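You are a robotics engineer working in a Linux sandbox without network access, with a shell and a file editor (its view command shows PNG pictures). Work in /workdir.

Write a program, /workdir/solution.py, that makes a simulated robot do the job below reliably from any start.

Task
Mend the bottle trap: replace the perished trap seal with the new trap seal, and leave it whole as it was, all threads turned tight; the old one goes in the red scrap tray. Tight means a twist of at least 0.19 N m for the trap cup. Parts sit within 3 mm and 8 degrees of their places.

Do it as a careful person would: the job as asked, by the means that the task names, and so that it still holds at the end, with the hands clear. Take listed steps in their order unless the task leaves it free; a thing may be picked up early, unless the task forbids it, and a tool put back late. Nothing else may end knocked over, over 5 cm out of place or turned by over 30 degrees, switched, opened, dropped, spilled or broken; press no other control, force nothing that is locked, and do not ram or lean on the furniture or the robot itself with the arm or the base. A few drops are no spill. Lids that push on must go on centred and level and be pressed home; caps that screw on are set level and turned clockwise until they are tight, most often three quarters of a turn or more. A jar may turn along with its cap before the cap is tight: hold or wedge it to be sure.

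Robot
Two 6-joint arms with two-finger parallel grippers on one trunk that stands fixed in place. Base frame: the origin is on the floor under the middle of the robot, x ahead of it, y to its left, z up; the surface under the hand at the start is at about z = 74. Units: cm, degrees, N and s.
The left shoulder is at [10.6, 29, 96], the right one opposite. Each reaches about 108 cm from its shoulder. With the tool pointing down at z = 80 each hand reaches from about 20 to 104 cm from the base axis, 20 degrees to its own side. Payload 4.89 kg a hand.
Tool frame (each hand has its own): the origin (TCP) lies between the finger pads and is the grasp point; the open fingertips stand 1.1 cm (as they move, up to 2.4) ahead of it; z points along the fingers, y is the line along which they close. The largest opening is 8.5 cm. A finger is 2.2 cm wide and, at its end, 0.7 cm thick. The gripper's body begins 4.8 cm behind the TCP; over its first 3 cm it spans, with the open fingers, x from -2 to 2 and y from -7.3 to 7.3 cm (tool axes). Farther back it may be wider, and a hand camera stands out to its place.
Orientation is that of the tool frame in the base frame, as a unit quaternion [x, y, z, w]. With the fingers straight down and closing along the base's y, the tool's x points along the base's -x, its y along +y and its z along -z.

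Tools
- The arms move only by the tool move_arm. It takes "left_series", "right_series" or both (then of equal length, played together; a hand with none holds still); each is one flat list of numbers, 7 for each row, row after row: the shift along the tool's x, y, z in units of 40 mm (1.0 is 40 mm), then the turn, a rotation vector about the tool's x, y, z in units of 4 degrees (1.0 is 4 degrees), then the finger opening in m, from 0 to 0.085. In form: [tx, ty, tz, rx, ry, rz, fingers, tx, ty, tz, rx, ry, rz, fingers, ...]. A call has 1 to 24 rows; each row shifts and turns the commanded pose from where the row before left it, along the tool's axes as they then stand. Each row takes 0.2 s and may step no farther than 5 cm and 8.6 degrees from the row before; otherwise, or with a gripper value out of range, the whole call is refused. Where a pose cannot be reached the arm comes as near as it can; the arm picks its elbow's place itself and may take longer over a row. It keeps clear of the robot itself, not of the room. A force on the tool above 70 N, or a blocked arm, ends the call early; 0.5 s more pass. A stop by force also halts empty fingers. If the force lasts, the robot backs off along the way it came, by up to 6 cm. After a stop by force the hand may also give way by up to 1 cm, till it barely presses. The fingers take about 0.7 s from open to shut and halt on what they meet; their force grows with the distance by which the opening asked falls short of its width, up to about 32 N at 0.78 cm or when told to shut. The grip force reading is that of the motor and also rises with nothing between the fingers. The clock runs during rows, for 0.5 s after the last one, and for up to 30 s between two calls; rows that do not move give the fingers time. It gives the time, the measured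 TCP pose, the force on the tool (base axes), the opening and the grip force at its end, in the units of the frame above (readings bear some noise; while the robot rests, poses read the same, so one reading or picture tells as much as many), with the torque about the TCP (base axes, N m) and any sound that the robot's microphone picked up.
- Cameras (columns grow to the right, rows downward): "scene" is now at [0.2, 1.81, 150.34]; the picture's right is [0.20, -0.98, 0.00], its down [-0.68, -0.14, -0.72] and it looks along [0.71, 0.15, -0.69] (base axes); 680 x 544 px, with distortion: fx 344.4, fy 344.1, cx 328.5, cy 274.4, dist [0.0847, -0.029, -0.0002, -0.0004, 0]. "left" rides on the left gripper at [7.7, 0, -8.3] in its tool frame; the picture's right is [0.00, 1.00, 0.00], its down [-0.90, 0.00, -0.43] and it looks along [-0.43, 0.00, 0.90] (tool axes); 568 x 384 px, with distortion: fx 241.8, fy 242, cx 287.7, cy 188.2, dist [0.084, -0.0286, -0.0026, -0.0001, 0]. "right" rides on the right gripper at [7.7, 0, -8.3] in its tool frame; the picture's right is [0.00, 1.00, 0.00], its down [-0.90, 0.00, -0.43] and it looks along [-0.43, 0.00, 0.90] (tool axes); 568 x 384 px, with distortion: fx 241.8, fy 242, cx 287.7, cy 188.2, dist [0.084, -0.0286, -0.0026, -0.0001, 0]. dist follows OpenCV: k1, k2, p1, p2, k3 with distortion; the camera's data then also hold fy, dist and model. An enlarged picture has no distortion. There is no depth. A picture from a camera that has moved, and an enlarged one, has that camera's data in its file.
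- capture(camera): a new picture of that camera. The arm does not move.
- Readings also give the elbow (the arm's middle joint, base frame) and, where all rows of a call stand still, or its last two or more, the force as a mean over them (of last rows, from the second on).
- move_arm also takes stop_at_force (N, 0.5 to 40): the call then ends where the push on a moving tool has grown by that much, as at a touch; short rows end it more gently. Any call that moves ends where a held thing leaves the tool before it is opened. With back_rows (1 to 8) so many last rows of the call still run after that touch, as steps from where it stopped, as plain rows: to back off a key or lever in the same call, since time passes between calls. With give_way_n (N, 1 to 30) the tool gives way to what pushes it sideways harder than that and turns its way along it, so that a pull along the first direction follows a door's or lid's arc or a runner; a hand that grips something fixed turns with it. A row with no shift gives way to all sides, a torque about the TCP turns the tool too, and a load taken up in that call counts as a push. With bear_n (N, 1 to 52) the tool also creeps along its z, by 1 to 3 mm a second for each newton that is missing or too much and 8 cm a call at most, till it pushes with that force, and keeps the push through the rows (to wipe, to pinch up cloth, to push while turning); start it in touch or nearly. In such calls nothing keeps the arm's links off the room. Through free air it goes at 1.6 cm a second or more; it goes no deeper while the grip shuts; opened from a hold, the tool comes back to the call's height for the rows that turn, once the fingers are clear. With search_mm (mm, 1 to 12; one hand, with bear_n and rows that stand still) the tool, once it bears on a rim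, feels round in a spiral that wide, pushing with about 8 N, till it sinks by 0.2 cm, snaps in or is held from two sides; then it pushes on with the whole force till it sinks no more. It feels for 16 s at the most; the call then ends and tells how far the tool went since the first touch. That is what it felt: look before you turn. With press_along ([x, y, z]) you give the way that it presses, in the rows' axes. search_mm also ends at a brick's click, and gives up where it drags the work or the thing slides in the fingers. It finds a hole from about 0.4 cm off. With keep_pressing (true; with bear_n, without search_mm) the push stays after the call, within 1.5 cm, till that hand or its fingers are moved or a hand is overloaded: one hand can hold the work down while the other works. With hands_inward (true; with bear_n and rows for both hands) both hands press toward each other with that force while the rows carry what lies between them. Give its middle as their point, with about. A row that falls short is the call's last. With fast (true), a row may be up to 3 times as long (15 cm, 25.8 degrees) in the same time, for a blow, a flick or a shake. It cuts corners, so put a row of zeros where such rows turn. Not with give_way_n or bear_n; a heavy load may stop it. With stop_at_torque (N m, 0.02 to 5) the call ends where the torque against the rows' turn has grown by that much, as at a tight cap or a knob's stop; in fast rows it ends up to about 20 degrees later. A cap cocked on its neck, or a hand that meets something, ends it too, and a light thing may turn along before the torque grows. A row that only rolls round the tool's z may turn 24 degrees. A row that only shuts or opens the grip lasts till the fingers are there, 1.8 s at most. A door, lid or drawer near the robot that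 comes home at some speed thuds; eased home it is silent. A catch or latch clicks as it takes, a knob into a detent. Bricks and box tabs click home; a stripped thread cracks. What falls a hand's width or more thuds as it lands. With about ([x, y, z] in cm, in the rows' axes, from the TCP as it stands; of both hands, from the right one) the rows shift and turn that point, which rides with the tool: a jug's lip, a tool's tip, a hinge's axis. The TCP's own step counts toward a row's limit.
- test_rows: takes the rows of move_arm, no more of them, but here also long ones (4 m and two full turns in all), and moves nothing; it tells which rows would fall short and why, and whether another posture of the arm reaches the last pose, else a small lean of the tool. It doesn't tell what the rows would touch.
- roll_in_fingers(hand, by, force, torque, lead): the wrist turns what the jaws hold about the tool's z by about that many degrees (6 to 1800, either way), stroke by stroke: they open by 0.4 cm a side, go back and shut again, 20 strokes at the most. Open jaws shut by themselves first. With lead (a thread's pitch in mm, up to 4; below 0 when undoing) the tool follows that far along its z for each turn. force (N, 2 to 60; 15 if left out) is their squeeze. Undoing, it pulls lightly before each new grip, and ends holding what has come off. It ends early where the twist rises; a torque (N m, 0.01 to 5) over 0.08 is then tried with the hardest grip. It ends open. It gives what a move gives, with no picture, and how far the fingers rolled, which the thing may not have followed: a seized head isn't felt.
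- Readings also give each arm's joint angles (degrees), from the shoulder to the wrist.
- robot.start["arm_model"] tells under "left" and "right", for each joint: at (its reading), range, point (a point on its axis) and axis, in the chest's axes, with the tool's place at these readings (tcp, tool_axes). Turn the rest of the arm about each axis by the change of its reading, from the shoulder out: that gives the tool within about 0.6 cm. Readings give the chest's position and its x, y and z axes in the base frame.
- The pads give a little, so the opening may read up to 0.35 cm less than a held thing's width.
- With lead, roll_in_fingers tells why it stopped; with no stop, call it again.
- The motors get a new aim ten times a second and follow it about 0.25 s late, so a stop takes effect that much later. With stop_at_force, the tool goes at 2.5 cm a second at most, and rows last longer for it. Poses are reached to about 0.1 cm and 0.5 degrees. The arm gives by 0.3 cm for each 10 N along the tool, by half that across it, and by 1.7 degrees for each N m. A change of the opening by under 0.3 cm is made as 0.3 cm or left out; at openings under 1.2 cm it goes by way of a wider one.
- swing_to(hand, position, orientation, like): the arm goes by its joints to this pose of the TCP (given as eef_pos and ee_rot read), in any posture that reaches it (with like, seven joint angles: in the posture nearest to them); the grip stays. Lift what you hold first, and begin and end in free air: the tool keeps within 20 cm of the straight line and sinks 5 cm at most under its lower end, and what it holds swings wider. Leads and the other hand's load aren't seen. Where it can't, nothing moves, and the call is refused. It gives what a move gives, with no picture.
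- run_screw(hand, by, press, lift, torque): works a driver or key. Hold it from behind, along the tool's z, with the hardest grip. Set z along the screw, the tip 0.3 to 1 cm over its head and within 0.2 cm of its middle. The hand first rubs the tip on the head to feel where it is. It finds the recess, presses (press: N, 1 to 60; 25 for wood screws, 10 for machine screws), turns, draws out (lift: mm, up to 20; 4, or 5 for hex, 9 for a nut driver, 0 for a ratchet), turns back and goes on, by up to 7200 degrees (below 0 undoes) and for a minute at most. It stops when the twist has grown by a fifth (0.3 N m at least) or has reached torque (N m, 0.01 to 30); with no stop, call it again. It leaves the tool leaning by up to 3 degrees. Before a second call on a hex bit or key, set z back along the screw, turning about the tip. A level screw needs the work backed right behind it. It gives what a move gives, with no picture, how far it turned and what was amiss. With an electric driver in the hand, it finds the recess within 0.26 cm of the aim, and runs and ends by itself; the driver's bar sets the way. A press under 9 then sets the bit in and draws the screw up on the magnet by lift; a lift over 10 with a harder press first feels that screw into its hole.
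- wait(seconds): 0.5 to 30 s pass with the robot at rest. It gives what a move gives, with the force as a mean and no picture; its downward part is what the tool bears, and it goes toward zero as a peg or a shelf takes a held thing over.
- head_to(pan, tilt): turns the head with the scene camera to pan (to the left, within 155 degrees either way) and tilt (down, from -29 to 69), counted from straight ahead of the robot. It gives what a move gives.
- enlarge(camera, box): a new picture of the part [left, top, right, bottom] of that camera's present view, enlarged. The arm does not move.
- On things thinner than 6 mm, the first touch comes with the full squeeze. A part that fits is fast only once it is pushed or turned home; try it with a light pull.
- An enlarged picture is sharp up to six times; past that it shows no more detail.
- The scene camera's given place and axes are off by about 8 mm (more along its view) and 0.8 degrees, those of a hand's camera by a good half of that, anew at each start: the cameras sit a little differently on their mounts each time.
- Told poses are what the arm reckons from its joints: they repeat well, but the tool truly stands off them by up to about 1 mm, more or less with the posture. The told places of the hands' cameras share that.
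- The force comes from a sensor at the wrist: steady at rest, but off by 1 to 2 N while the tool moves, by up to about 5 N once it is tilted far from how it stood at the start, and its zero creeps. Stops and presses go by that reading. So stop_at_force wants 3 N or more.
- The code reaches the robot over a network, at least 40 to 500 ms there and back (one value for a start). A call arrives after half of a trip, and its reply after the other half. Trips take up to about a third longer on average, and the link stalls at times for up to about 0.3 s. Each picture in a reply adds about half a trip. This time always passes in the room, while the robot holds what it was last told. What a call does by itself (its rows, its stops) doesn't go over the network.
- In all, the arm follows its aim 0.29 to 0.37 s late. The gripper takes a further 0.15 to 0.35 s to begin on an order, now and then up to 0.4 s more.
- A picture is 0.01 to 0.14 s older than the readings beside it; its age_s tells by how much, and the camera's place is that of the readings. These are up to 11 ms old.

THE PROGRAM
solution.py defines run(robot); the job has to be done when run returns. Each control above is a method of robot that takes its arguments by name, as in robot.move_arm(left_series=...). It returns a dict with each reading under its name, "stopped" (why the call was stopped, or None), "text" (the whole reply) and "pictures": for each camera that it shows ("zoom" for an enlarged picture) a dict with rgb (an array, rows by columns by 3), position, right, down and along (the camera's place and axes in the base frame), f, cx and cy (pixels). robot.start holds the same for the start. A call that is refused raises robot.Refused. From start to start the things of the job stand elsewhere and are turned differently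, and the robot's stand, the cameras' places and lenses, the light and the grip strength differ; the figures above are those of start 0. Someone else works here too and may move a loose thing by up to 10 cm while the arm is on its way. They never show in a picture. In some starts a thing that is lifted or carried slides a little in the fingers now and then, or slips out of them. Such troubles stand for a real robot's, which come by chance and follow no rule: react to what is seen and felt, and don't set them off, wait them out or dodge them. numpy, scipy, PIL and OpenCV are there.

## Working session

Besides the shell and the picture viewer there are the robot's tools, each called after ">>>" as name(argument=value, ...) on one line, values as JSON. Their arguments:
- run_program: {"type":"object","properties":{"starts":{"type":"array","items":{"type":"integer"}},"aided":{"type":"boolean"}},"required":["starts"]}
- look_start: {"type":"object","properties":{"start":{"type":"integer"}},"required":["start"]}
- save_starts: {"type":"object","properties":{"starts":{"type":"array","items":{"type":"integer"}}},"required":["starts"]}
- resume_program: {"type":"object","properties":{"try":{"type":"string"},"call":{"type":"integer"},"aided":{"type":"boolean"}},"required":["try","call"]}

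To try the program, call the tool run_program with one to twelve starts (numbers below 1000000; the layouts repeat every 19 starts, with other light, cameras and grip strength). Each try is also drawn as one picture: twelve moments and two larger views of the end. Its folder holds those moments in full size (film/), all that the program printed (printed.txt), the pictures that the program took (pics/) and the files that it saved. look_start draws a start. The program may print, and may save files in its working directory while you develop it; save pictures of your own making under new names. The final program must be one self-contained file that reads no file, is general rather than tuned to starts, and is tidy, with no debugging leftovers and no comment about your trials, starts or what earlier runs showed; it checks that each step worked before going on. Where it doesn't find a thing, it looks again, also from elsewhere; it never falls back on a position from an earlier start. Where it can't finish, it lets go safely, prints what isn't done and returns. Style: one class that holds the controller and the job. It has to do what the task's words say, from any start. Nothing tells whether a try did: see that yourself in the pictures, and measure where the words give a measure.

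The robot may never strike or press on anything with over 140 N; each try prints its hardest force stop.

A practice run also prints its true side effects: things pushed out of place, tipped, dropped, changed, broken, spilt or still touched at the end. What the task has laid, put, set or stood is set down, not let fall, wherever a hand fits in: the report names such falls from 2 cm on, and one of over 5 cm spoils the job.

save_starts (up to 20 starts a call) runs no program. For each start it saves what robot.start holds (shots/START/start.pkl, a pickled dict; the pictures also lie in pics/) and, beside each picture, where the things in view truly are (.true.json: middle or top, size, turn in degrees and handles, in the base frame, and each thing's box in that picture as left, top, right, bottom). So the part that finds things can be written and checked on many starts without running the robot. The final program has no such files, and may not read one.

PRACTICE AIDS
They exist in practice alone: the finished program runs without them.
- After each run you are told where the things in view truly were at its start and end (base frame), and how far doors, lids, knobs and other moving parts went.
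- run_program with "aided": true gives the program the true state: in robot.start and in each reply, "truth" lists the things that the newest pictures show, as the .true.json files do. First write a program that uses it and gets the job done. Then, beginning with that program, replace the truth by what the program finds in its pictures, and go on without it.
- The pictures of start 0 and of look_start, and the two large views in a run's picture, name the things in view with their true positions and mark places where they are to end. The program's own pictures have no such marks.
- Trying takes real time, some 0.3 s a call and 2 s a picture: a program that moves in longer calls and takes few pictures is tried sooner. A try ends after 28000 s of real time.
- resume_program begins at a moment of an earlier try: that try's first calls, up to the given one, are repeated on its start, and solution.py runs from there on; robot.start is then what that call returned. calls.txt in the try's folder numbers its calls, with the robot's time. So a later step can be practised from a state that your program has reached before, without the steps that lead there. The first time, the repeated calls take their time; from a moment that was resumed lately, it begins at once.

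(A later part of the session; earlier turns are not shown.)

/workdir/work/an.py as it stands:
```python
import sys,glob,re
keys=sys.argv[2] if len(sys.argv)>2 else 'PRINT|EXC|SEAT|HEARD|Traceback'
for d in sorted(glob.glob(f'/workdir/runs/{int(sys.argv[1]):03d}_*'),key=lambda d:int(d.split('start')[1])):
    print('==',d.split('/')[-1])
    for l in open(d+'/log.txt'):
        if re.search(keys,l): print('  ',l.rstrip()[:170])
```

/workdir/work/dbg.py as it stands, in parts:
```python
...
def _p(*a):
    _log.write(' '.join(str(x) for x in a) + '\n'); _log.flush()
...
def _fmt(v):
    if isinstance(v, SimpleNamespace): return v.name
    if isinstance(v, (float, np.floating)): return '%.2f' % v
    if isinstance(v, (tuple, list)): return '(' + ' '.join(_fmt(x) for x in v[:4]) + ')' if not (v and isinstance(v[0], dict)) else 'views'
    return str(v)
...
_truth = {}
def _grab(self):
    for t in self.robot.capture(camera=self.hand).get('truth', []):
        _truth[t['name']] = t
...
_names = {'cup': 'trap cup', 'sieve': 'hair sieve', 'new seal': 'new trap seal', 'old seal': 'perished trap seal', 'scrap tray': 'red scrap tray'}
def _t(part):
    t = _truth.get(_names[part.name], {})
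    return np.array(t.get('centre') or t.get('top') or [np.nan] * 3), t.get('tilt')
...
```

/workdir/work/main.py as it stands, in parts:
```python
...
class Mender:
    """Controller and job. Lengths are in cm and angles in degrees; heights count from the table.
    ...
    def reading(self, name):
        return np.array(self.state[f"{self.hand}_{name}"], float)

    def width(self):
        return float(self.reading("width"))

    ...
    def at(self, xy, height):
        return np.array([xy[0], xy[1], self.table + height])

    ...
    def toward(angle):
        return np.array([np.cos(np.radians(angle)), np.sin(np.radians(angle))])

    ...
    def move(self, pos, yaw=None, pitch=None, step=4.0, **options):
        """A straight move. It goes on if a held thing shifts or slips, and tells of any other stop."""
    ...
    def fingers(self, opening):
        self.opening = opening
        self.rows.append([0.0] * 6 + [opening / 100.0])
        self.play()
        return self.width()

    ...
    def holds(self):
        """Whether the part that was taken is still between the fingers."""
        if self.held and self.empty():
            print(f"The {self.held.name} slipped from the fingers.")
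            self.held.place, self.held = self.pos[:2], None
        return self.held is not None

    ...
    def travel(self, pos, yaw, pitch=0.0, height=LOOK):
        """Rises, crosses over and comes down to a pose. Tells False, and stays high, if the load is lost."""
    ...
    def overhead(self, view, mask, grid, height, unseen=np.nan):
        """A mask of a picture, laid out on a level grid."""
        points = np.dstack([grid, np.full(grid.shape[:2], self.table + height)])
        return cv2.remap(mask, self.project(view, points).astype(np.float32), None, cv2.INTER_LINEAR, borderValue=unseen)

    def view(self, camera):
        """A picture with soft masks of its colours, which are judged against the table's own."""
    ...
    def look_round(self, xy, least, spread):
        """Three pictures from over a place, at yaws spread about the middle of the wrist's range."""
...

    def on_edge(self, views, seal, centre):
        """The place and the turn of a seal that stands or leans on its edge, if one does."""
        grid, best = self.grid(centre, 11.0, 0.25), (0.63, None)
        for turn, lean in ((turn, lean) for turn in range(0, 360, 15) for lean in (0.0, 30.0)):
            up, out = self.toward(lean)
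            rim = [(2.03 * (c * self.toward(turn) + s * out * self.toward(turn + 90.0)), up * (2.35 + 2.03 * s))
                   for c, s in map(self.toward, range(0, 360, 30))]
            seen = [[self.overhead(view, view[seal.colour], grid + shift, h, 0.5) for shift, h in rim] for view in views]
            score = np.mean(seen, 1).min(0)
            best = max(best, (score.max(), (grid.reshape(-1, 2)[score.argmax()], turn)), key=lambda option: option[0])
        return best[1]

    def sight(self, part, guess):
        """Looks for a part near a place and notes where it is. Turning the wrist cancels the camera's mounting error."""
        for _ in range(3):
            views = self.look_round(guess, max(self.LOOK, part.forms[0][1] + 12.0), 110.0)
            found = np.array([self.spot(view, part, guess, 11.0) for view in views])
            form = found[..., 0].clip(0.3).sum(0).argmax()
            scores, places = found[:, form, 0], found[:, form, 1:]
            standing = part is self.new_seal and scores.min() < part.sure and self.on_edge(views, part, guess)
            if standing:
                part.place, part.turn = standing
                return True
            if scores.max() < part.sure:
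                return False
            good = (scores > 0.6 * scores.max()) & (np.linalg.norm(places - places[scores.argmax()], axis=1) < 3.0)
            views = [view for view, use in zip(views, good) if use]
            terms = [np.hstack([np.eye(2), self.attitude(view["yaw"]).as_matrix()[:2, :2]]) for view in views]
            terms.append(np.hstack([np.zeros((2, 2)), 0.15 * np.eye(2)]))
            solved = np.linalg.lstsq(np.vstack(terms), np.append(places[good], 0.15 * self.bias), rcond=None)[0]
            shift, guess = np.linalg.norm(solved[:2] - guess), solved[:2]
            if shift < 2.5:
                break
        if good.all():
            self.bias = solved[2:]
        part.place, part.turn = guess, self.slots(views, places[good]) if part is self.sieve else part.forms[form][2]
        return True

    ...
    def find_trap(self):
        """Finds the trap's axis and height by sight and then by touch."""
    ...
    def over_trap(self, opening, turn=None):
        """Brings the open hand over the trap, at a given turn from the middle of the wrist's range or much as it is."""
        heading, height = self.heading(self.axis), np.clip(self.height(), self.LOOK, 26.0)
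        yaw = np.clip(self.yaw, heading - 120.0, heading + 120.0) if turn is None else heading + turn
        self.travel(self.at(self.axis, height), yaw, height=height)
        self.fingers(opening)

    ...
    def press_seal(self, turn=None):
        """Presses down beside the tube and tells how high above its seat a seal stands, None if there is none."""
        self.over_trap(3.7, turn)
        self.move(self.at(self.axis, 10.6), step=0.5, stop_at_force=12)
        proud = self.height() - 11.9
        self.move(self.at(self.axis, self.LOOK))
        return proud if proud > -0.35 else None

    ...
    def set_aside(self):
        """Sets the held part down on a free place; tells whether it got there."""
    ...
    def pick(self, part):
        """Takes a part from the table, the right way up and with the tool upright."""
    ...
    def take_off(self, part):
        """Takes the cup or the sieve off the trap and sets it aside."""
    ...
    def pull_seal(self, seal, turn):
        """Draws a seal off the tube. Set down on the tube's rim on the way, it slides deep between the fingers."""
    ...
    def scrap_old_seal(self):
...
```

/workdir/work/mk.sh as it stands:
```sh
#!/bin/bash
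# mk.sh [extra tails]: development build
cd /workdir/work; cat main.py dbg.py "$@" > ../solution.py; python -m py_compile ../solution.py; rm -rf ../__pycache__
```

```bash
cd /workdir && python work/an.py 58 "^RES|Traceback|Error|STOP" | cut -c1-150
```

```text
== 058_start101
      STOP 146.9 stopped in row 11 (left hand): the held thing left the tool; the commanded pose is now the measured  0.0 at [ 2.76 15.76 18.75]
      STOP 233.1 stopped in row 1 (left hand): the held thing left the tool; the commanded pose is now the measured o 3.36 at [-0.02  0.05 14.37]
      STOP 280.4 stopped in row 8 (left hand): the held thing left the tool; the commanded pose is now the measured o 0.0 at [-9.1  -6.86 16.54]
   RES cock [-0.29  0.23 11.46] 38 probe 13.06 [-0.29  0.23 11.46] 39
   RES    V 11.05 3.6 rel 67 False 4.56 34.50 jam at 11.6 [-0.39  0.13 11.46] 37
   RES    V 11.05 3.6 rel -3 False 3.96 12.40 jam at 11.0 [-0.49  0.23 11.46] 42
   RES    V 11.05 3.6 rel 35 False 4.04 16.60 jam at 11.0 [-0.69  0.23 11.36] 48
   RES    V 11.05 3.6 rel -48 False 4.04 17.60 jam at 11.1 [-0.69  0.13 11.26] 48
   Traceback (most recent call last):
   RuntimeError: the new seal is not to be seen
== 058_start102
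      STOP 193.8 stopped in row 2 (right hand): the held thing left the tool; the commanded pose is now the measured  3.31 at [ 0.05 -0.01 14.77]
      STOP 235.5 stopped in row 2 (right hand): the held thing left the tool; the commanded pose is now the measured  3.51 at [-0.02  0.04 14.64]
      STOP 275.4 stopped in row 4 (right hand): the held thing left the tool; the commanded pose is now the measured  3.55 at [-0.09  0.08 13.47]
   RES cock [ 0.24  0.34 11.42] 36 probe 13.10 [ 0.24  0.34 11.42] 37
   RES    V 12.2 3.6 rel -63 False 4.41 26.60 jam at 13.3 [ 0.34  0.34 11.42] 39
   RES    V 12.2 3.6 rel 18 False 4.06 10.30 jam at 12.4 [ 0.34  0.24 11.42] 36
   RES    V 12.2 3.6 rel 53 False 4.56 26.60 jam at 12.4 [ 0.34  0.24 11.42] 35
   RES    V 12.2 3.6 rel -37 False 4.33 26.10 jam at 12.4 [ 0.34  0.24 11.42] 35
   Traceback (most recent call last):
   RuntimeError: the new seal is not to be seen
== 058_start103
      STOP 190.9 stopped in row 2 (left hand): the held thing left the tool; the commanded pose is now the measured o 3.6 at [-0.06  0.01 14.36]
   RES cock [-0.16 -0.04 11.48] 25 probe 12.61 [-0.06  0.06  9.28] 0
   RES    V 12.2 3.6 rel 57 False 3.63 0.00 empty [-0.06  0.06  9.28] 0
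   RES    V 12.2 3.6 rel -33 False 3.63 0.00 empty [-0.06  0.06  9.28] 0
   RES    V 12.2 3.6 rel 12 False 3.60 0.00 empty [-0.06  0.06  9.28] 0
   RES    V 12.2 3.6 rel -78 False 3.60 0.10 empty [-0.06  0.06  9.28] 0
   Traceback (most recent call last):
   RuntimeError: the new seal is not to be seen
== 058_start105
      STOP 225.5 stopped in row 5 (right hand): the held thing left the tool; the commanded pose is now the measured  0.0 at [ -6.97 -14.47  11.25]
   RES cock [ 0.4  -0.5  11.41] 45 probe 13.02 [ 0.4  -0.5  11.41] 46
   RES    V 11.05 3.6 rel 8 False 4.03 9.20 jam at 11.1 [ 0.5  -0.5  11.31] 49
      STOP 294.4 stopped in row 7 (right hand): the held thing left the tool; the commanded pose is now the measured  3.56 at [-0.03  0.1  13.33]
   RES    V 11.05 3.6 rel -76 False 4.53 22.20 lifted True 3.53 1.90 [ 0.4  -0.7  16.31] 46
   RES    aside True [ -8.3  -13.7    0.41] 0
   RES cock [ 0.5   0.6  11.41] 49 probe 12.83 [ 0.5   0.6  11.31] 51
      STOP 362.9 stopped in row 7 (right hand): the held thing left the tool; the commanded pose is now the measured  3.75 at [ 0.05 -0.02 14.49]
   RES    V 12.2 3.9 rel -71 False 4.68 20.20 lifted True 3.75 1.30 [ 0.7   0.4  14.91] 43
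   RES    aside True [ -7.6  -13.7    0.41] 0
   RES cock [ 0.3  -0.   11.51] 33 probe 12.93 [ 0.4  -0.   11.51] 33
   RES    V 12.2 3.6 rel 59 False 4.56 22.50 jam at 12.8 [ 0.3   0.1  11.51] 31
   RES    V 12.2 3.6 rel -13 False 4.31 18.10 jam at 12.6 [ 0.3   0.1  11.51] 30
   RES    V 12.2 3.6 rel 32 False 4.50 22.30 jam at 12.4 [ 0.3   0.1  11.51] 28
   RES    V 12.2 3.6 rel -58 False 4.59 19.00 jam at 12.9 [ 0.3  -0.   11.51] 30
   Traceback (most recent call last):
   RuntimeError: the new seal is not to be seen
== 058_start106
      STOP 199.5 stopped in row 2 (right hand): the held thing left the tool; the commanded pose is now the measured  3.45 at [ 0.01 -0.1  14.73]
      STOP 241.9 stopped in row 2 (right hand): the held thing left the tool; the commanded pose is now the measured  3.6 at [-0.02 -0.04 14.45]
      STOP 244.3 stopped in row 1 (right hand): the held thing left the tool; the commanded pose is now the measured  3.57 at [-0.04  0.05 15.68]
   RES cock [ 0.8  -0.09 11.29] 54 probe 11.77 [ 0.8  -0.09 11.29] 54
   RES cock [-0.3   0.51 11.49] 139 probe 13.02 [-0.3   0.51 11.39] 138
   RES    V 11.05 3.6 rel 5 False 3.99 17.10 jam at 11.1 [-0.4   0.51 11.39] 135
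   RES    V 11.05 3.6 rel -78 False 4.65 38.10 lifted True 3.69 1.70 [-0.3   0.71 16.29] 143
   RES    aside True [ -7.7  -13.79   0.39] 180
   RES cock [ 0.7   0.31 11.39] 134 probe 12.85 [ 0.7   0.31 11.29] 131
   RES    V 12.2 3.9 rel 88 False 4.56 37.80 jam at 12.3 [ 0.7   0.31 11.39] 131
   RES    V 12.2 3.9 rel -2 False 3.99 3.20 lifted False 3.93 0.10 [ 0.8   0.51 11.29] 127
   Traceback (most recent call last):
   RuntimeError: the new seal is not to be seen
== 058_start108
      STOP 197.4 stopped in row 2 (right hand): the held thing left the tool; the commanded pose is now the measured  3.57 at [ 0.   -0.01 14.46]
   RES cock [ 0.41 -0.28 11.49] 41 probe 13.08 [ 0.41 -0.38 11.39] 43
   RES    V 12.2 3.6 rel 22 False 4.01 11.40 jam at 12.3 [ 0.41 -0.38 11.39] 44
   RES    V 12.2 3.6 rel -68 False 4.69 28.80 lifted True 3.67 1.60 [ 0.21 -0.68 14.89] 34
      STOP 314.3 stopped in row 12 (right hand): the held thing left the tool; the commanded pose is now the measured 3.64 at [ -8.04 -13.84   2.61]
   RES    aside True [ -7.89 -14.38   0.39] 0
   RES cock [ 0.11 -0.28 11.49] 30 probe 12.75 [ 0.11 -0.28 11.59] 23
   RES    V 11.05 3.6 rel -3 False 4.39 24.10 jam at 11.8 [ 0.01 -0.28 11.49] 28
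   RES    V 11.05 3.6 rel 67 False 4.56 29.60 lifted True 3.71 1.50 [ 0.21 -0.38 16.19] 24
   RES    aside True [ -8.09 -13.78   0.39] 0
   RES cock [ 0.31  0.52 11.39] 45 probe 12.97 [ 0.31  0.62 11.39] 45
      STOP 465.9 stopped in row 1 (right hand): the held thing left the tool; the commanded pose is now the measured  4.08 at [-0.18  0.36 12.22]
   RES    V 12.2 3.9 rel -52 False 4.08 5.70 jam at 12.8 [ 0.21  0.52 11.39] 44
      STOP 483.4 stopped in row 1 (right hand): the held thing left the tool; the commanded pose is now the measured  4.08 at [ 0.45  0.05 12.22]
   RES    V 12.2 3.9 rel 42 False 4.08 7.20 jam at 13.0 [ 0.21  0.82 11.29] 52
      STOP 500.1 stopped in row 7 (right hand): the held thing left the tool; the commanded pose is now the measured  3.88 at [-0.07  0.   14.65]
   RES    V 12.2 3.9 rel -85 False 4.59 20.30 lifted True 3.88 1.60 [ 0.21  0.82 15.09] 49
   RES    aside True [ -7.99 -13.78   0.39] 0
   RES cock [ 0.21  0.12 11.49] 28 probe 12.80 [ 0.21  0.12 11.49] 27
   RES    V 12.2 3.6 rel -85 False 4.62 25.80 lifted True 3.67 1.10 [ 0.31  0.12 15.29] 24
   RES    aside True [ -7.89 -13.88   0.39] 0
      STOP 618.2 stopped in row 4 (right hand): the held thing left the tool; the commanded pose is now the measured  0.0 at [ -5.97 -13.73   9.13]
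      STOP 642.2 stopped in row 14 (right hand): the held thing left the tool; the commanded pose is now the measured 0.0 at [-1.45 -1.6  16.49]
   Traceback (most recent call last):
   RuntimeError: the new seal is not to be seen
== 058_start109
      STOP 192.7 stopped in row 2 (left hand): the held thing left the tool; the commanded pose is now the measured o 3.41 at [-0.04  0.04 14.48]
   RES cock [-0.33  0.79 11.48] 39 probe 12.86 [-0.33  0.89 11.48] 37
   RES    V 12.2 3.6 rel 28 False 3.84 6.20 jam at 12.5 [ 0.07  1.09 11.08] 62
      STOP 272.2 stopped in row 7 (left hand): the held thing left the tool; the commanded pose is now the measured o 3.67 at [-0.03 -0.02 14.84]
   RES    V 12.2 3.6 rel -86 False 4.63 23.60 lifted True 3.67 1.40 [ 0.07  1.09 14.88] 62
   RES    aside True [-12.23  10.09   0.38] 0
   RES cock [ 0.67  0.19 11.48] 39 probe 12.92 [ 0.67  0.19 11.38] 41
   RES    V 11.05 3.6 rel -67 False 4.49 25.40 jam at 11.5 [ 0.47 -0.01 11.48] 39
   RES    V 11.05 3.6 rel 6 False 4.01 10.40 jam at 11.5 [ 0.47 -0.01 11.48] 38
   RES    V 11.05 3.6 rel 51 False 4.51 25.00 jam at 11.7 [ 0.47 -0.01 11.48] 38
   RES    V 11.05 3.6 rel -39 False 4.15 18.50 jam at 11.1 [ 0.47  0.09 11.48] 39
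   Traceback (most recent call last):
   RuntimeError: the new seal is not to be seen
== 058_start111
      STOP 219.8 stopped in row 2 (right hand): the held thing left the tool; the commanded pose is now the measured  3.6 at [ 0.03 -0.01 14.43]
   RES cock [-0.75 -0.62 11.4 ] 47 probe 11.77 [-0.75 -0.62 11.4 ] 47
      STOP 302.6 stopped in row 2 (right hand): the held thing left the tool; the commanded pose is now the measured  3.6 at [ 0.03  0.03 14.33]
   RES cock [-0.25  0.68 11.4 ] 43 probe 12.95 [-0.25  0.68 11.5 ] 39
   RES    V 11.05 3.6 rel -9 False 4.00 10.80 jam at 11.1 [-0.25  0.58 11.4 ] 42
   RES    V 11.05 3.6 rel 84 False 4.64 26.20 lifted True 3.68 1.50 [-0.45  0.58 16.2 ] 34
   RES    aside True [-19.95  -0.02   0.4 ] 0
   RES cock [ 0.65  0.58 11.4 ] 47 probe 12.66 [ 0.85  0.68 11.1 ] 62
   RES    V 12.2 3.9 rel -80 False 4.64 28.10 lifted True 3.65 2.10 [ 0.95  0.68 15.1 ] 60
   RES    aside True [-19.85  -0.22   0.4 ] 0
   RES cock [ 0.65  0.28 11.3 ] 51 probe 11.76 [ 0.75  0.28 11.3 ] 51
      STOP 564.3 stopped in row 2 (right hand): the held thing left the tool; the commanded pose is now the measured  3.57 at [-0.09  0.   14.35]
      STOP 567.3 stopped in row 1 (right hand): the held thing left the tool; the commanded pose is now the measured  3.28 at [-0.    0.05 16.46]
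   RES cock [ 0.15 -0.22 11.4 ] 32 probe 12.72 [ 0.15 -0.22 11.5 ] 31
   RES    V 11.05 3.6 rel 5 False 4.12 16.30 jam at 11.1 [ 0.15 -0.22 11.4 ] 35
      STOP 654.9 stopped in row 6 (right hand): the held thing left the tool; the commanded pose is now the measured  3.68 at [-0.07  0.   13.24]
   RES    V 11.05 3.6 rel -85 False 4.64 27.10 lifted True 3.68 1.90 [ 0.15 -0.32 16.4 ] 34
   RES    aside True [-20.15   0.58   0.4 ] 0
   RES cock [ 0.75  0.18 11.3 ] 53 probe 11.78 [ 0.75  0.18 11.3 ] 53
      STOP 744.9 stopped in row 2 (right hand): the held thing left the tool; the commanded pose is now the measured  3.65 at [-0.01 -0.05 14.36]
   RES cock [ 0.85  0.08 11.4 ] 44 probe 12.49 [ 0.95  0.08 11.1 ] 60
   RES    V 12.2 3.6 rel 66 False 4.12 13.70 jam at 12.3 [ 1.05 -0.02 11.  ] 63
   RES    V 12.2 3.6 rel -30 False 3.71 4.20 lifted False 3.60 0.00 [ 1.45  0.48 11.1 ] 72
   Traceback (most recent call last):
   RuntimeError: the new seal is not to be seen
```

```bash
cd /workdir/work && python - <<'EOF'
s=open('main.py').read()
old=s[s.index("    def on_edge(self, views, seal, centre):"):s.index("    def sight(self, part, guess):")]
new='''    def hoop(self, views, seal, grid, height, turn=0.0, tilt=0.0):
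        """How much of a seal each picture shows, for each middle on a grid, if it is tilted about a level line."""
        flat, steep = self.toward(tilt)
        rim = [(2.03 * (c * self.toward(turn) + s * flat * self.toward(turn + 90.0)), height + 2.03 * s * steep)
               for c, s in map(self.toward, range(0, 360, 30))]
        return np.mean([[self.overhead(view, view[seal.colour], grid + shift, h, 0.5) for shift, h in rim] for view in views], 1)

    def on_edge(self, views, seal, centre):
        """The place and the turn of a seal that stands or leans on its edge, if one does."""
        grid, best = self.grid(centre, 11.0, 0.25), (0.63, None)
        for turn in range(0, 360, 15):
            for height, tilt in ((2.35, 90.0), (2.04, 60.0)):
                score = self.hoop(views, seal, grid, height, turn, tilt).min(0)
                best = max(best, (score.max(), (grid.reshape(-1, 2)[score.argmax()], turn)), key=lambda option: option[0])
        return best[1]

    def cocked(self, seal):
        """The level line about which a seal hangs askew on the tube's rim, if one does."""
        views, grid = self.look_round(self.axis, 22.0, 110.0), self.grid(self.axis, 1.4, 0.2)
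        level = max(self.hoop(views, seal, grid, height).mean(0).max() for height in (9.4, 10.2))
        score, turn = max((self.hoop(views, seal, grid, 11.4, turn, tilt).mean(0).max(), turn)
                          for turn in range(0, 360, 10) for tilt in (25.0, 40.0, 55.0, 70.0))
        self.scores = level, score
        return turn if score > max(level, 0.5) else None

'''
s=s.replace(old,new)
open('main.py','w').write(s)
EOF
cat > h5.py <<'EOF'

# ---- cocked seal experiments
_rng = np.random.default_rng()
def _tr(m):
    _truth.pop(_names['new seal'], None); _grab(m); p, t = _t(m.new_seal)
    return p - [*m.axis, m.table], t
def unhook(m, height, close, line):
    seal = m.new_seal
    m.over_trap(7.5, (line - m.heading(m.axis)) % 180.0 - 90.0)
    s0 = m.move(m.at(m.axis, height), step=0.6, stop_at_force=4)
    w = m.fingers(close); ff = float(m.reading('finger_force'))
    s = m.move(m.at(m.axis, height + 2.8), step=0.4, stop_at_force=10)
    if not s or 'left the tool' in s:
        m.fingers(3.6)
        m.move(m.at(m.axis, seal.carry + 1))
        m.held = seal
        return True, (bool(s0), w, ff, 'lifted', m.holds(), m.width(), float(m.reading('finger_force')))
    h = m.height()
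    m.fingers(7.5); m.move(m.at(m.axis, m.LOOK))
    return False, (bool(s0), w, ff, 'jam at %.1f' % h)
def run(robot):
    m = Mender(robot)
    try:
        m.find_trap(); m.take_off(m.cup); m.take_off(m.sieve); m.scrap_old_seal()
        seal, heading = m.new_seal, m.heading(m.axis)
        hang = True
        for k in range(24):
            height, close = VARIANTS[_rng.integers(len(VARIANTS))]
            line = m.cocked(seal)
            p, tilt = _tr(m)
            rel = None if line is None else (np.degrees(np.arctan2(p[1], p[0])) - (line - 90) + 180) % 360 - 180
            _p('RES look', p, tilt, 'scores %.2f %.2f' % m.scores, 'line', line, 'err', _fmt(rel))
            if line is not None:
                ok, note = unhook(m, height, close, line)
                _p('RES    V', height, close, *map(_fmt, note), *_tr(m))
            elif m.scores[0] > 0.4 and m.press_seal() is not None:
                seal.place = None
                m.pull_seal(seal, 90.0 * (k % 2))
            else:
                m.pick(seal)
                yaw = np.clip(m.yaw, heading - 135.0, heading + 135.0)
                a, r = _rng.uniform(0, 180), _rng.uniform(0.15, 0.7)
                c = m.axis + 1.75 * m.toward(yaw + 90) + r * m.toward(yaw + a)
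                if not m.travel(m.at(c, 14.9), yaw, height=seal.carry): continue
                m.move(m.at(c, 14.3), step=0.2, stop_at_force=3)
                m.held = None; m.fingers(2.2)
            if m.holds():
                m.set_aside()
    except Exception:
        _p(_tb.format_exc())
VARIANTS = [(11.6, 3.6), (11.6, 4.3)]
EOF
./mk.sh h5.py
```

```text
(no output)
```

>>> run_program(starts=[101,102,103,105,106,109,111,113], aided=true)

```text
start 101: the program ran to its end; ended at 1333 s after 658 calls; force stops 0; side effects: none; picture: runs/059_start101/film.png
truly, at the start (base frame, cm): new trap seal middle [62.8, 3.8, 74.4], turned -92.0 degrees; trap cup middle [73.5, 10.0, 84.7], turned -90.0 degrees; red scrap tray top [76.5, -17.0, 74.4], turned -90.0 degrees; scrap tray middle [76.5, -17.0, 75.2], turned -90.0 degrees
truly, at the end (base frame, cm): new trap seal middle [61.3, -0.3, 74.4], turned -41.0 degrees; hair sieve middle [58.4, 15.5, 75.9], turned -88.0 degrees; trap cup middle [76.2, 25.8, 77.3], turned -47.0 degrees; perished trap seal middle [76.6, -17.0, 74.8], turned -152.0 degrees; red scrap tray top [76.5, -17.0, 74.4], turned -90.0 degrees; scrap tray middle [76.5, -17.0, 75.2], turned -90.0 degrees
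The old seal slipped from the fingers.
The old seal is not in the tray yet.
The new seal slipped from the fingers.
The new seal slipped from the fingers.
The new seal slipped from the fingers.
The new seal slipped from the fingers.

start 102: the program ran to its end; ended at 1111 s after 664 calls; force stops 0; side effects: none; picture: runs/059_start102/film.png
truly, at the start (base frame, cm): new trap seal middle [48.5, -1.4, 74.4], turned 109.0 degrees; trap cup middle [58.5, 0.0, 84.7], turned -90.0 degrees; red scrap tray top [61.5, -27.0, 74.4], turned -90.0 degrees; scrap tray middle [61.5, -27.0, 75.2], turned -90.0 degrees; leaflet middle [81.4, -13.5, 87.3], turned -96.0 degrees
truly, at the end (base frame, cm): new trap seal middle [58.6, 0.1, 83.2], turned -150.0 degrees; hair sieve middle [43.1, 13.0, 75.9], turned -93.0 degrees; trap cup middle [50.4, -13.7, 77.3], turned -75.0 degrees; perished trap seal middle [61.5, -27.2, 74.8], turned -81.0 degrees; red scrap tray top [61.5, -27.0, 74.4], turned -90.0 degrees; leaflet middle [81.4, -13.5, 87.3], turned -96.0 degrees; scrap tray middle [61.5, -27.0, 75.2], turned -90.0 degrees
The new seal slipped from the fingers.

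start 103: the program ran to its end; ended at 327 s after 208 calls; force stops 0; side effects: hk seal old was dropped, not set down; picture: runs/059_start103/film.png
truly, at the start (base frame, cm): new trap seal middle [59.8, 27.0, 74.4], turned -28.0 degrees; trap cup middle [63.5, 15.0, 84.7], turned -90.0 degrees; red scrap tray top [66.5, -12.0, 74.4], turned -90.0 degrees; scrap tray middle [66.5, -12.0, 75.2], turned -90.0 degrees
truly, at the end (base frame, cm): new trap seal middle [59.8, 27.0, 74.4], turned -28.0 degrees; hair sieve middle [71.5, 28.9, 75.9], turned -97.0 degrees; trap cup middle [48.5, 9.6, 77.3], turned -71.0 degrees; perished trap seal middle [67.9, 27.8, 76.3], turned -129.0 degrees; red scrap tray top [66.5, -12.0, 74.4], turned -90.0 degrees; scrap tray middle [66.5, -12.0, 75.2], turned -90.0 degrees; leaflet middle [96.9, 27.1, 87.3], turned -92.0 degrees
The old seal slipped from the fingers.
The old seal is not in the tray yet.

start 105: the program ran to its end; ended at 1066 s after 651 calls; force stops 0; side effects: none; picture: runs/059_start105/film.png
truly, at the start (base frame, cm): new trap seal middle [52.9, -8.2, 74.4], turned -108.0 degrees; trap cup middle [58.5, 5.0, 84.7], turned -90.0 degrees; red scrap tray top [61.5, -22.0, 74.4], turned -90.0 degrees; leaflet middle [78.9, 13.1, 87.3], turned -99.0 degrees; scrap tray middle [61.5, -22.0, 75.2], turned -90.0 degrees
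truly, at the end (base frame, cm): new trap seal middle [58.1, 5.3, 85.5], turned 146.0 degrees; hair sieve middle [39.7, -1.8, 75.9], turned -107.0 degrees; trap cup middle [43.4, 10.5, 77.3], turned -81.0 degrees; perished trap seal middle [61.5, -22.1, 74.8], turned -99.0 degrees; red scrap tray top [61.5, -22.0, 74.4], turned -90.0 degrees; leaflet middle [78.9, 13.1, 87.3], turned -99.0 degrees; scrap tray middle [61.5, -22.0, 75.2], turned -90.0 degrees
The cup slipped from the fingers.
The new seal slipped from the fingers.
The new seal slipped from the fingers.

start 106: the program ran to its end; ended at 1235 s after 698 calls; force stops 0; side effects: none; picture: runs/059_start106/film.png
truly, at the start (base frame, cm): new trap seal middle [55.6, -12.9, 74.4], turned 86.0 degrees; trap cup middle [63.5, 0.0, 84.7], turned -90.0 degrees; red scrap tray top [66.5, -27.0, 74.4], turned -90.0 degrees; scrap tray middle [66.5, -27.0, 75.2], turned -90.0 degrees
truly, at the end (base frame, cm): new trap seal middle [63.5, 0.0, 85.2], turned 32.0 degrees; hair sieve middle [44.7, -6.8, 75.9], turned -99.0 degrees; trap cup middle [48.4, 5.5, 77.3], turned -80.0 degrees; perished trap seal middle [66.7, -27.1, 74.8], turned -167.0 degrees; red scrap tray top [66.8, -26.7, 74.4], turned -90.0 degrees; leaflet middle [84.4, -2.9, 87.3], turned -90.0 degrees; scrap tray middle [66.8, -26.7, 75.2], turned -90.0 degrees
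The old seal slipped from the fingers.
The old seal is not in the tray yet.
The new seal was not where it had been seen.
The new seal slipped from the fingers.
The new seal slipped from the fingers.

start 109: the program ran to its end; ended at 542 s after 313 calls; force stops 1, the hardest at 70 N; side effects: hk seal new is still touched; picture: runs/059_start109/film.png
truly, at the start (base frame, cm): new trap seal middle [82.8, 14.3, 74.4], turned 136.0 degrees; trap cup middle [68.5, 20.0, 84.7], turned -90.0 degrees; red scrap tray top [71.5, -7.0, 74.4], turned -90.0 degrees; scrap tray middle [71.5, -7.0, 75.2], turned -90.0 degrees
truly, at the end (base frame, cm): new trap seal middle [67.6, 20.5, 85.1], turned 174.0 degrees; hair sieve middle [71.3, 35.8, 75.9], turned -68.0 degrees; trap cup middle [53.5, 14.5, 77.3], turned 156.0 degrees; perished trap seal middle [71.5, -7.1, 74.8], turned -87.0 degrees; red scrap tray top [71.5, -7.0, 74.4], turned -90.0 degrees; scrap tray middle [71.5, -7.0, 75.2], turned -90.0 degrees; leaflet middle [100.7, 17.6, 87.3], turned -94.0 degrees
The cup slipped from the fingers.
The new seal slipped from the fingers.
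The new seal slipped from the fingers.

start 111: the program ran to its end; ended at 798 s after 414 calls; force stops 0; side effects: none; picture: runs/059_start111/film.png
truly, at the start (base frame, cm): new trap seal middle [52.5, 6.8, 74.4], turned -164.0 degrees; trap cup middle [63.5, 5.0, 84.7], turned -90.0 degrees; red scrap tray top [66.5, -22.0, 74.4], turned -90.0 degrees; scrap tray middle [66.5, -22.0, 75.2], turned -90.0 degrees
truly, at the end (base frame, cm): new trap seal middle [73.5, 35.8, 76.3], turned -103.0 degrees; hair sieve middle [48.2, 17.9, 75.9], turned -101.0 degrees; trap cup middle [51.2, -5.3, 77.3], turned -66.0 degrees; red scrap tray top [66.5, -22.0, 74.4], turned -90.0 degrees; leaflet middle [93.8, -2.8, 87.3], turned -105.0 degrees
The new seal slipped from the fingers.

start 113: the program ran to its end; ended at 1139 s after 678 calls; force stops 0; side effects: none; picture: runs/059_start113/film.png
truly, at the start (base frame, cm): new trap seal middle [69.3, 2.2, 74.4], turned -106.0 degrees; trap cup middle [73.5, 15.0, 84.7], turned -90.0 degrees; red scrap tray top [76.5, -12.0, 74.4], turned -90.0 degrees
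truly, at the end (base frame, cm): new trap seal middle [73.6, 15.0, 83.2], turned -90.0 degrees; hair sieve middle [76.4, 30.7, 75.9], turned -69.0 degrees; trap cup middle [58.6, 9.4, 77.3], turned -68.0 degrees; perished trap seal middle [76.6, -12.0, 74.8], turned -89.0 degrees; red scrap tray top [76.5, -12.0, 74.4], turned -90.0 degrees; leaflet middle [103.8, 6.6, 87.3], turned -107.0 degrees; scrap tray middle [76.5, -12.0, 75.2], turned -90.0 degrees
The new seal slipped from the fingers.
The new seal slipped from the fingers.
The new seal slipped from the fingers.
The new seal slipped from the fingers.
The new seal slipped from the fingers.
```

```bash
cd /workdir && python work/an.py 59 "^RES|Error" | cut -c4-110 | grep -v "line None" ; cat runs/059_*/log.txt | grep "^RES look" | grep "line None" | awk '{print}' | sed 's/RES look//' | awk '{z=$0; if (z ~ / (9|10|11|12)\.[0-9]* *\]/) print z}' | head -40
```

```text
059_start101
RES look [-0.02  0.03 11.4 ] 20 scores 0.74 1.00 line 150 err 61.39
RES    V 11.6 4.3 False 4.63 10.30 lifted False 3.72 0.10 [-0.22  0.43 11.4 ] 42
RES look [-0.22  0.43 11.4 ] 42 scores 0.71 0.97 line 200 err 6.95
RES    V 11.6 4.3 False 4.63 10.70 lifted True 3.36 3.00 [-0.22  0.53 15.8 ] 38
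RES look [ 0.38 -0.27 11.5 ] 38 scores 0.67 0.97 line 70 err -15.08
RES    V 11.6 3.6 False 4.60 37.70 lifted True 3.64 1.70 [ 0.58 -0.27 16.9 ] 34
RES look [-0.02 -0.27 11.5 ] 23 scores 0.74 1.00 line 30 err -34.38
RES    V 11.6 4.3 False 4.63 8.20 lifted True 3.60 1.90 [ 0.08 -0.37 15.1 ] 20
RES look [ 0.48 -0.27 11.5 ] 33 scores 0.71 1.00 line 60 err 0.94
RES    V 11.6 3.6 False 4.60 37.70 lifted True 3.67 1.40 [ 0.38 -0.27 17.  ] 33
RES look [ 0.38 -0.47 11.4 ] 41 scores 0.66 0.96 line 50 err -10.87
RES    V 11.6 4.3 False 4.63 12.50 lifted True 3.64 1.80 [ 0.28 -0.37 15.8 ] 34
RES look [-0.22 -0.47 11.6 ] 31 scores 0.77 1.00 line 350 err -15.29
RES    V 11.6 3.6 False 4.63 37.60 lifted True 3.67 1.50 [-0.12 -0.57 16.9 ] 26
RES look [ 0.68 -0.27 11.4 ] 47 scores 0.56 0.94 line 70 err -1.42
RES    V 11.6 3.6 False 4.56 35.80 lifted True 3.64 1.30 [ 0.68 -0.37 16.9 ] 47
RES look [-0.02 -0.17 11.5 ] 21 scores 0.75 1.00 line 10 err -16.99
RES    V 11.6 4.3 False 4.60 11.10 lifted True 3.64 1.30 [-0.02 -0.27 15.3 ] 7
RES look [ 0.68 -0.27 11.4 ] 46 scores 0.54 0.94 line 80 err -11.42
RES    V 11.6 3.6 False 4.60 37.70 jam at 12.2 [ 0.68 -0.27 11.3 ] 51
RES look [ 0.68 -0.27 11.3 ] 51 scores 0.53 0.91 line 80 err -11.42
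RES    V 11.6 3.6 False 4.51 42.10 lifted True 3.67 1.80 [ 0.78 -0.17 16.7 ] 47
RES look [-0.12  0.53 11.4 ] 44 scores 0.68 0.96 line 190 err 2.72
RES    V 11.6 4.3 False 4.56 6.60 lifted True 3.60 1.20 [-0.12  0.53 16.4 ] 44
059_start102
RES look [-0.37 -0.18 11.43] 37 scores 0.47 0.82 line 310 err -14.79
RES    V 11.6 4.3 False 4.60 10.30 lifted True 3.51 2.20 [-0.27 -0.38 16.23] 33
RES look [-0.47  0.52 11.23] 50 scores 0.52 0.94 line 220 err 1.95
RES    V 11.6 3.6 False 4.52 22.30 lifted True 3.67 1.40 [-0.47  0.62 16.23] 46
RES look [ 0.33  0.52 11.33] 45 scores 0.52 0.83 line 160 err -12.01
RES    V 11.6 4.3 False 4.52 7.40 lifted True 3.55 1.90 [ 0.23  0.52 15.53] 36
RES look [ 0.23 -0.28 11.43] 30 scores 0.48 0.80 line 30 err 9.67
RES    V 11.6 4.3 False 4.56 7.70 lifted True 3.35 2.40 [ 0.13 -0.18 16.23] 26
RES look [-0.07  0.22 11.33] 28 scores 0.50 0.78 line 220 err -22.28
RES    V 11.6 3.6 False 4.60 24.20 jam at 12.1 [-0.07  0.22 11.43] 30
RES look [-0.07  0.22 11.43] 30 scores 0.47 0.76 line 220 err -22.28
RES    V 11.6 4.3 False 4.60 10.70 lifted True 3.55 2.30 [-0.17  0.22 16.33] 28
RES look [ 0.23  0.02 11.33] 27 scores 0.51 0.77 line 130 err -33.77
RES    V 11.6 3.6 False 4.60 22.30 lifted True 3.43 2.90 [ 0.23  0.22 16.43] 22
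RES look [-0.07 -0.08 11.33] 19 scores 0.49 0.81 line 350 err -33.74
RES    V 11.6 3.6 False 4.49 26.30 jam at 12.7 [-0.07 -0.08 11.33] 22
RES look [-0.07 -0.08 11.33] 22 scores 0.51 0.80 line 340 err -23.74
RES    V 11.6 4.3 False 4.60 7.90 lifted True 3.71 2.30 [ 0.03 -0.18 15.43] 14
RES look [-0.67 -0.28 11.23] 51 scores 0.55 0.81 line 300 err -7.73
RES    V 11.6 3.6 False 4.68 25.60 lifted True 3.67 1.70 [-0.77 -0.48 16.33] 48
RES look [-0.47  0.02 11.33] 42 scores 0.52 0.86 line 240 err 26.98
RES    V 11.6 4.3 False 4.60 10.20 lifted True 3.59 2.30 [-0.57  0.32 15.53] 33
059_start103
    raise RuntimeError(f"the {part.name} is not to be seen")
RuntimeError: the old seal is not to be seen
059_start105
RES look [ 0.88  0.3  11.4 ] 46 scores 0.58 0.94 line 110 err -1.07
RES    V 11.6 3.6 False 4.68 20.90 lifted True 3.72 1.50 [ 0.78  0.3  16.5 ] 46
RES look [ 0.08 -0.3  11.5 ] 32 scores 0.77 0.99 line 10 err 4.84
RES    V 11.6 3.6 False 4.53 22.70 lifted True 3.56 1.70 [ 0.08 -0.4  17.1 ] 29
RES look [-0.72 -0.2  11.3 ] 48 scores 0.63 0.95 line 290 err -4.61
RES    V 11.6 3.6 False 4.65 21.30 lifted True 3.63 1.60 [-0.72 -0.2  16.2 ] 46
RES look [ 0.48  0.4  11.4 ] 45 scores 0.66 0.89 line 130 err -0.04
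RES    V 11.6 4.3 False 4.65 7.00 lifted True 3.60 1.50 [ 0.38  0.4  16.  ] 43
RES look [-0.72 -0.3  11.3 ] 50 scores 0.65 0.97 line 290 err 2.49
RES    V 11.6 4.3 False 4.56 4.20 lifted True 3.44 2.30 [-0.72 -0.3  16.1 ] 47
RES look [ 0.28  0.6  11.5 ] 43 scores 0.68 1.00 line 150 err 5.11
RES    V 11.6 3.6 False 4.59 20.60 lifted True 3.72 1.40 [ 0.28  0.6  16.7 ] 43
RES look [-0.62  0.1  11.4 ] 43 scores 0.68 0.99 line 260 err 0.72
RES    V 11.6 3.6 False 4.56 18.60 lifted True 3.69 1.50 [-0.62  0.1  16.5 ] 41
RES look [ 0.38 -0.3  11.4 ] 38 scores 0.70 0.99 line 60 err -8.22
RES    V 11.6 3.6 False 4.59 20.00 lifted True 3.69 1.70 [ 0.38 -0.3  16.8 ] 35
RES look [ 0.08 -0.3  11.5 ] 32 scores 0.76 0.99 line 10 err 4.84
RES    V 11.6 4.3 False 4.68 7.90 lifted True 3.47 3.20 [ 0.08 -0.3  16.1 ] 30
RES look [-0.12  0.3  11.5 ] 33 scores 0.69 0.98 line 190 err 11.85
RES    V 11.6 4.3 False 4.53 3.80 lifted True 3.47 2.60 [-0.12  0.3  16.  ] 30
RES look [-0.22 -0.6  11.4 ] 45 scores 0.69 0.92 line 340 err -0.26
RES    V 11.6 4.3 False 4.65 8.80 lifted True 3.69 1.60 [-0.32 -0.8  15.2 ] 21
059_start106
RES look [ 0.18  0.48 11.39] 37 scores 0.82 0.85 line 170 err -10.44
RES    V 11.6 3.6 False 4.56 43.40 lifted True 3.51 2.50 [ 0.08  0.68 16.59] 30
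RES look [ 0.08 -0.42 11.49] 39 scores 0.83 0.90 line 10 err 0.78
RES    V 11.6 3.6 False 4.56 36.20 lifted True 3.63 1.80 [ 0.08 -0.52 16.99] 36
RES look [-0.02  0.48 11.39] 37 scores 0.81 0.90 line 180 err 2.42
RES    V 11.6 4.3 False 4.65 16.60 lifted True 3.27 3.20 [-0.02  0.48 16.49] 37
RES look [-0.52 -0.22 11.39] 45 scores 0.77 0.91 line 300 err -7.27
RES    V 11.6 4.3 False 4.59 11.90 lifted True 3.36 2.50 [-0.72 -0.32 14.89] 35
059_start109
    raise RuntimeError(f"the arm did not get where it was sent ({stop or 'out of reach'})")
RuntimeError: the arm did not get where it was sent (stopped in row 2 (left hand): the force on the tool pa
059_start111
RES look [ 0.36  0.19 11.54] 37 scores 0.48 0.70 line 120 err -1.62
RES    V 11.6 4.3 False 4.64 11.30 lifted True 3.51 2.30 [ 0.36  0.29 16.34] 30
RES look [ 0.06 -0.41 11.54] 41 scores 0.51 0.78 line 30 err -21.87
RES    V 11.6 3.6 False 4.67 25.40 lifted True 3.57 1.40 [ 0.26 -0.51 16.64] 36
RES look [ 0.16  0.59 11.44] 44 scores 0.54 0.79 line 160 err 5.08
RES    V 11.6 3.6 False 4.61 24.80 lifted True 3.51 2.30 [ 0.16  0.69 16.64] 43
RES look [ 0.06 -0.21 11.44] 33 scores 0.51 0.72 line 50 err -34.29
RES    V 11.6 4.3 False 4.61 7.80 lifted True 3.65 1.80 [ 0.26 -0.21 15.64] 25
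RES look [ 0.16  0.09 11.54] 22 scores 0.49 0.73 line 30 err 90.58
RES    V 11.6 3.6 False 4.55 28.30 jam at 12.9 [ 0.36 -0.01 11.54] 37
RES look [ 0.36 -0.01 11.54] 37 scores 0.47 0.72 line 40 err 48.95
RES    V 11.6 4.3 False 4.52 5.20 lifted False 3.51 0.10 [ 9.96 30.89  2.34] 90
    raise RuntimeError(f"the {part.name} is not to be seen")
RuntimeError: the new seal is not to be seen
059_start113
RES look [-0.22 -0.49 11.53] 39 scores 0.50 0.72 line 320 err 15.91
RES    V 11.6 3.6 False 4.64 22.60 lifted True 3.67 1.70 [-0.42 -0.39 16.33] 34
RES look [-0.42  0.41 11.43] 45 scores 0.50 0.67 line 210 err 15.26
RES    V 11.6 3.6 False 4.68 24.00 lifted False 3.64 0.10 [-7.62  3.61  0.43] 180
RES look [-0.52 -0.49 11.33] 130 scores 0.47 0.78 line 320 err -6.78
RES    V 11.6 4.3 False 4.61 7.50 lifted True 3.64 1.70 [-0.42 -0.49 15.33] 138
RES look [-0.12 -0.09 11.53] 158 scores 0.49 0.69 line 320 err -13.69
RES    V 11.6 4.3 False 4.57 4.80 lifted False 3.64 0.10 [-0.02 -0.29 11.53] 146
RES look [-0.02 -0.29 11.53] 146 scores 0.49 0.67 line 20 err -23.48
RES    V 11.6 3.6 False 4.57 25.90 lifted True 3.56 2.20 [ 0.18 -0.49 16.73] 150
RES look [ 0.08  0.21 11.43] 152 scores 0.50 0.69 line 150 err 8.87
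RES    V 11.6 3.6 False 4.68 24.10 lifted False 3.60 0.10 [ 0.88  0.01 11.23] 124
RES look [ 0.88  0.01 11.23] 124 scores 0.44 0.77 line 90 err 0.89
RES    V 11.6 4.3 False 4.64 9.60 lifted True 3.53 2.10 [ 0.88  0.01 16.13] 125
RES look [-0.12 -0.09 11.43] 157 scores 0.51 0.70 line 0 err -53.69
RES    V 11.6 4.3 False 4.57 5.50 lifted True 3.46 2.80 [ 0.28 -0.09 15.53] 166
RES look [ 0.38  0.31 11.53] 139 scores 0.50 0.69 line 140 err -10.65
RES    V 11.6 3.6 False 4.64 22.90 lifted True 3.64 1.80 [ 0.28  0.41 16.73] 142
RES look [-0.82 -0.49 11.33] 134 scores 0.52 0.80 line 300 err 0.75
RES    V 11.6 3.6 False 4.64 24.50 lifted True 3.71 1.50 [-0.72 -0.39 16.93] 133
RES look [-0.82 -0.29 11.33] 126 scores 0.46 0.79 line 290 err -0.70
RES    V 11.6 3.6 False 4.57 22.10 lifted False 3.64 0.10 [-1.32 -0.49 11.03] 117
RES look [-1.32 -0.49 11.03] 117 scores 0.44 0.82 line 290 err 0.26
RES    V 11.6 4.3 False 4.54 5.40 lifted True 3.71 1.90 [-1.32 -0.39 15.73] 109
    raise RuntimeError(f"the {part.name} is not to be seen")
RuntimeError: the new seal is not to be seen
 [ 0.03 -0.08  9.13] 0 scores 0.60 0.44 line None err None
 [-0.02  0.08  9.19] 0 scores 0.50 0.44 line None err None
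 [-0.12  0.28 11.49] 29 scores 0.95 0.89 line None err None
 [-0.02 -0.02 11.29] 20 scores 1.00 0.78 line None err None
 [-0.02 -0.02  9.19] 0 scores 0.48 0.45 line None err None
 [-0.12  0.08 11.39] 16 scores 1.00 0.87 line None err None
 [ 0.08 -0.02 11.49] 23 scores 1.00 0.93 line None err None
 [ 0.08 -0.02 11.39] 22 scores 1.00 0.83 line None err None
 [-0.22  0.08 11.39] 25 scores 1.00 0.88 line None err None
 [ 0.18 -0.11 11.47] 26 scores 0.68 0.65 line None err None
 [ 0.08 -0.01 11.47] 158 scores 0.78 0.68 line None err None
 [-0.22  0.49 11.47] 146 scores 0.71 0.71 line None err None
 [0.08 0.01 9.23] 180 scores 0.37 0.32 line None err None
```

```bash
cd /workdir && tail -25 runs/059_start103/log.txt | cut -c1-160; ls runs/059_start103/pics | tail -30 | tr '\n' ' '; echo; grep -v "^ *spot" runs/059_start111/log.txt | tail -22 | cut -c1-160; grep -v "^ *spot" runs/059_start109/log.txt | tail -32 | cut -c1-160
```

```text
         spot old seal [ 0.18 16.47 -3.13] None first 0.18 rest 0.00
         spot old seal [  0.24  16.37 -11.93] None first 0.24 rest 0.00
 308.8 sight old seal [25.57 -8.23] -> False [63.46 15.02] None bias [-0.06  0.39]
         spot old seal [ 0.31 63.18 -7.47] None first 0.31 rest 0.00
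         spot old seal [ 0.33 64.08 -7.77] None first 0.33 rest 0.00
         spot old seal [ 0.28 63.58 -8.47] None first 0.28 rest 0.00
 318.4 sight old seal [69.08 -6.97] -> False [63.46 15.02] None bias [-0.06  0.39]
         spot old seal [ 0.14 70.25 11.41] None first 0.14 rest 0.00
         spot old seal [ 0.27 65.55 11.71] None first 0.27 rest 0.00
         spot old seal [ 0.19 64.65  7.41] None first 0.19 rest 0.00
 326.5 sight old seal [65.45  7.91] -> False [63.46 15.02] None bias [-0.06  0.39]
Traceback (most recent call last):
  File "solution.py", line 1035, in run
    m.find_trap(); m.take_off(m.cup); m.take_off(m.sieve); m.scrap_old_seal()
                                                           ~~~~~~~~~~~~~~~~^^
  File "solution.py", line 783, in scrap_old_seal
    self.pick(self.old_seal)
    ~~~~~~~~~^^^^^^^^^^^^^^^
  File "solution.py", line 676, in pick
    self.locate(part)
    ~~~~~~~~~~~^^^^^^
  File "solution.py", line 401, in locate
    raise RuntimeError(f"the {part.name} is not to be seen")
RuntimeError: the old seal is not to be seen

209_left.json 209_left.png 211_left.json 211_left.png 213_left.json 213_left.png 217_left.json 217_left.png 219_left.json 219_left.png 221_left.json 221_left.png 224_left.json 224_left.png 226_left.json 226_left.png 228_left.json 228_left.png 232_left.json 232_left.png 234_left.json 234_left.png 236_left.json 236_left.png 239_left.json 239_left.png 241_left.json 241_left.png 243_left.json 243_left.png 
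PRINT The new seal slipped from the fingers.
RES    V 11.6 4.3 False 4.52 5.20 lifted False 3.51 0.10 [ 9.96 30.89  2.34] 90
RES look [ 9.96 30.89  2.34] 90 scores 0.00 0.03 line None err None
 708.0 on_edge views new seal [63.54  4.9 ] -> None 
 708.0 sight new seal [63.54  4.9 ] -> False [63.54  4.9 ] None bias [-0.45 -0.34]
 730.0 guesses new seal views -> ([74.58 36.16]) 
 741.9 on_edge views new seal [74.58 36.16] -> None 
 741.9 sight new seal [74.58 36.16] -> False [63.54  4.9 ] None bias [-0.45 -0.34]
 786.1 guesses new seal views -> ([75.71 35.34]) 
 797.7 on_edge views new seal [75.71 35.34] -> None 
 797.7 sight new seal [75.71 35.34] -> False [63.54  4.9 ] None bias [-0.45 -0.34]
Traceback (most recent call last):
  File "solution.py", line 1051, in run
    m.pick(seal)
    ~~~~~~^^^^^^
  File "solution.py", line 676, in pick
    self.locate(part)
    ~~~~~~~~~~~^^^^^^
  File "solution.py", line 401, in locate
    raise RuntimeError(f"the {part.name} is not to be seen")
RuntimeError: the new seal is not to be seen

RES look [ 0.08 -0.01 11.47] 158 scores 0.78 0.68 line None err None
   empty 3.77 0.0
 448.5 press_seal -> 0.89 
   STOP 458.9 stopped in row 2 (left hand): the held thing left the tool; the commanded pose is now the measured o 3.6 at [ 0.01  0.05 14.42]
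 461.4 pull_seal new seal 90.00 -> None h 16.50 w 3.60 ff 2.0 yaw 82
 461.4 free_place new seal (0.00) -> ([56.26 30.29] 91.81) 
 467.8 lower [56.26 30.29 76.91] 91.81 0.00 -> True h 2.28 w 3.60 ff 2.2 yaw 92
RES look [-12.32  10.29   0.37] 180 scores 0.00 0.01 line None err None
 488.1 sight new seal [56.26 30.29] -> True [56.25 30.29] None bias [ 0.52 -0.26]
   ERR new seal [ 0.05 -0.01] z 74.4 tilt 180
 488.1 plan [56.25 30.29] 2.88 3.00 1.83 None -> ([54.5  29.76 76.91] 106.81 0.00) 
 498.5 grip new seal [54.5  29.76 76.91] 106.81 0.00 -> True h 2.86 w 1.03 ff 26.2 yaw 107
RES look [-0.22  0.49 11.47] 146 scores 0.71 0.71 line None err None
   empty 3.67 0.1
 521.6 press_seal -> 0.28 
   STOP 542.1 stopped in row 2 (left hand): the force on the tool passed its limit at 70 N (the readings are from  4.8 at [-0.43  0.06 11.69]
EXC in pull_seal
Traceback (most recent call last):
  File "solution.py", line 1049, in run
    m.pull_seal(seal, 90.0 * (k % 2))
    ~~~~~~~~~~~^^^^^^^^^^^^^^^^^^^^^^
  File "solution.py", line 947, in g
    r = f(self, *a, **k)
  File "solution.py", line 748, in pull_seal
    self.play()
    ~~~~~~~~~^^
  File "solution.py", line 967, in _play2
    return _play(self, **o)
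  File "solution.py", line 148, in play
    raise RuntimeError(f"the arm did not get where it was sent ({stop or 'out of reach'})")
RuntimeError: the arm did not get where it was sent (stopped in row 2 (left hand): the force on the tool passed its limit at 70 N (the readings are from after t
```

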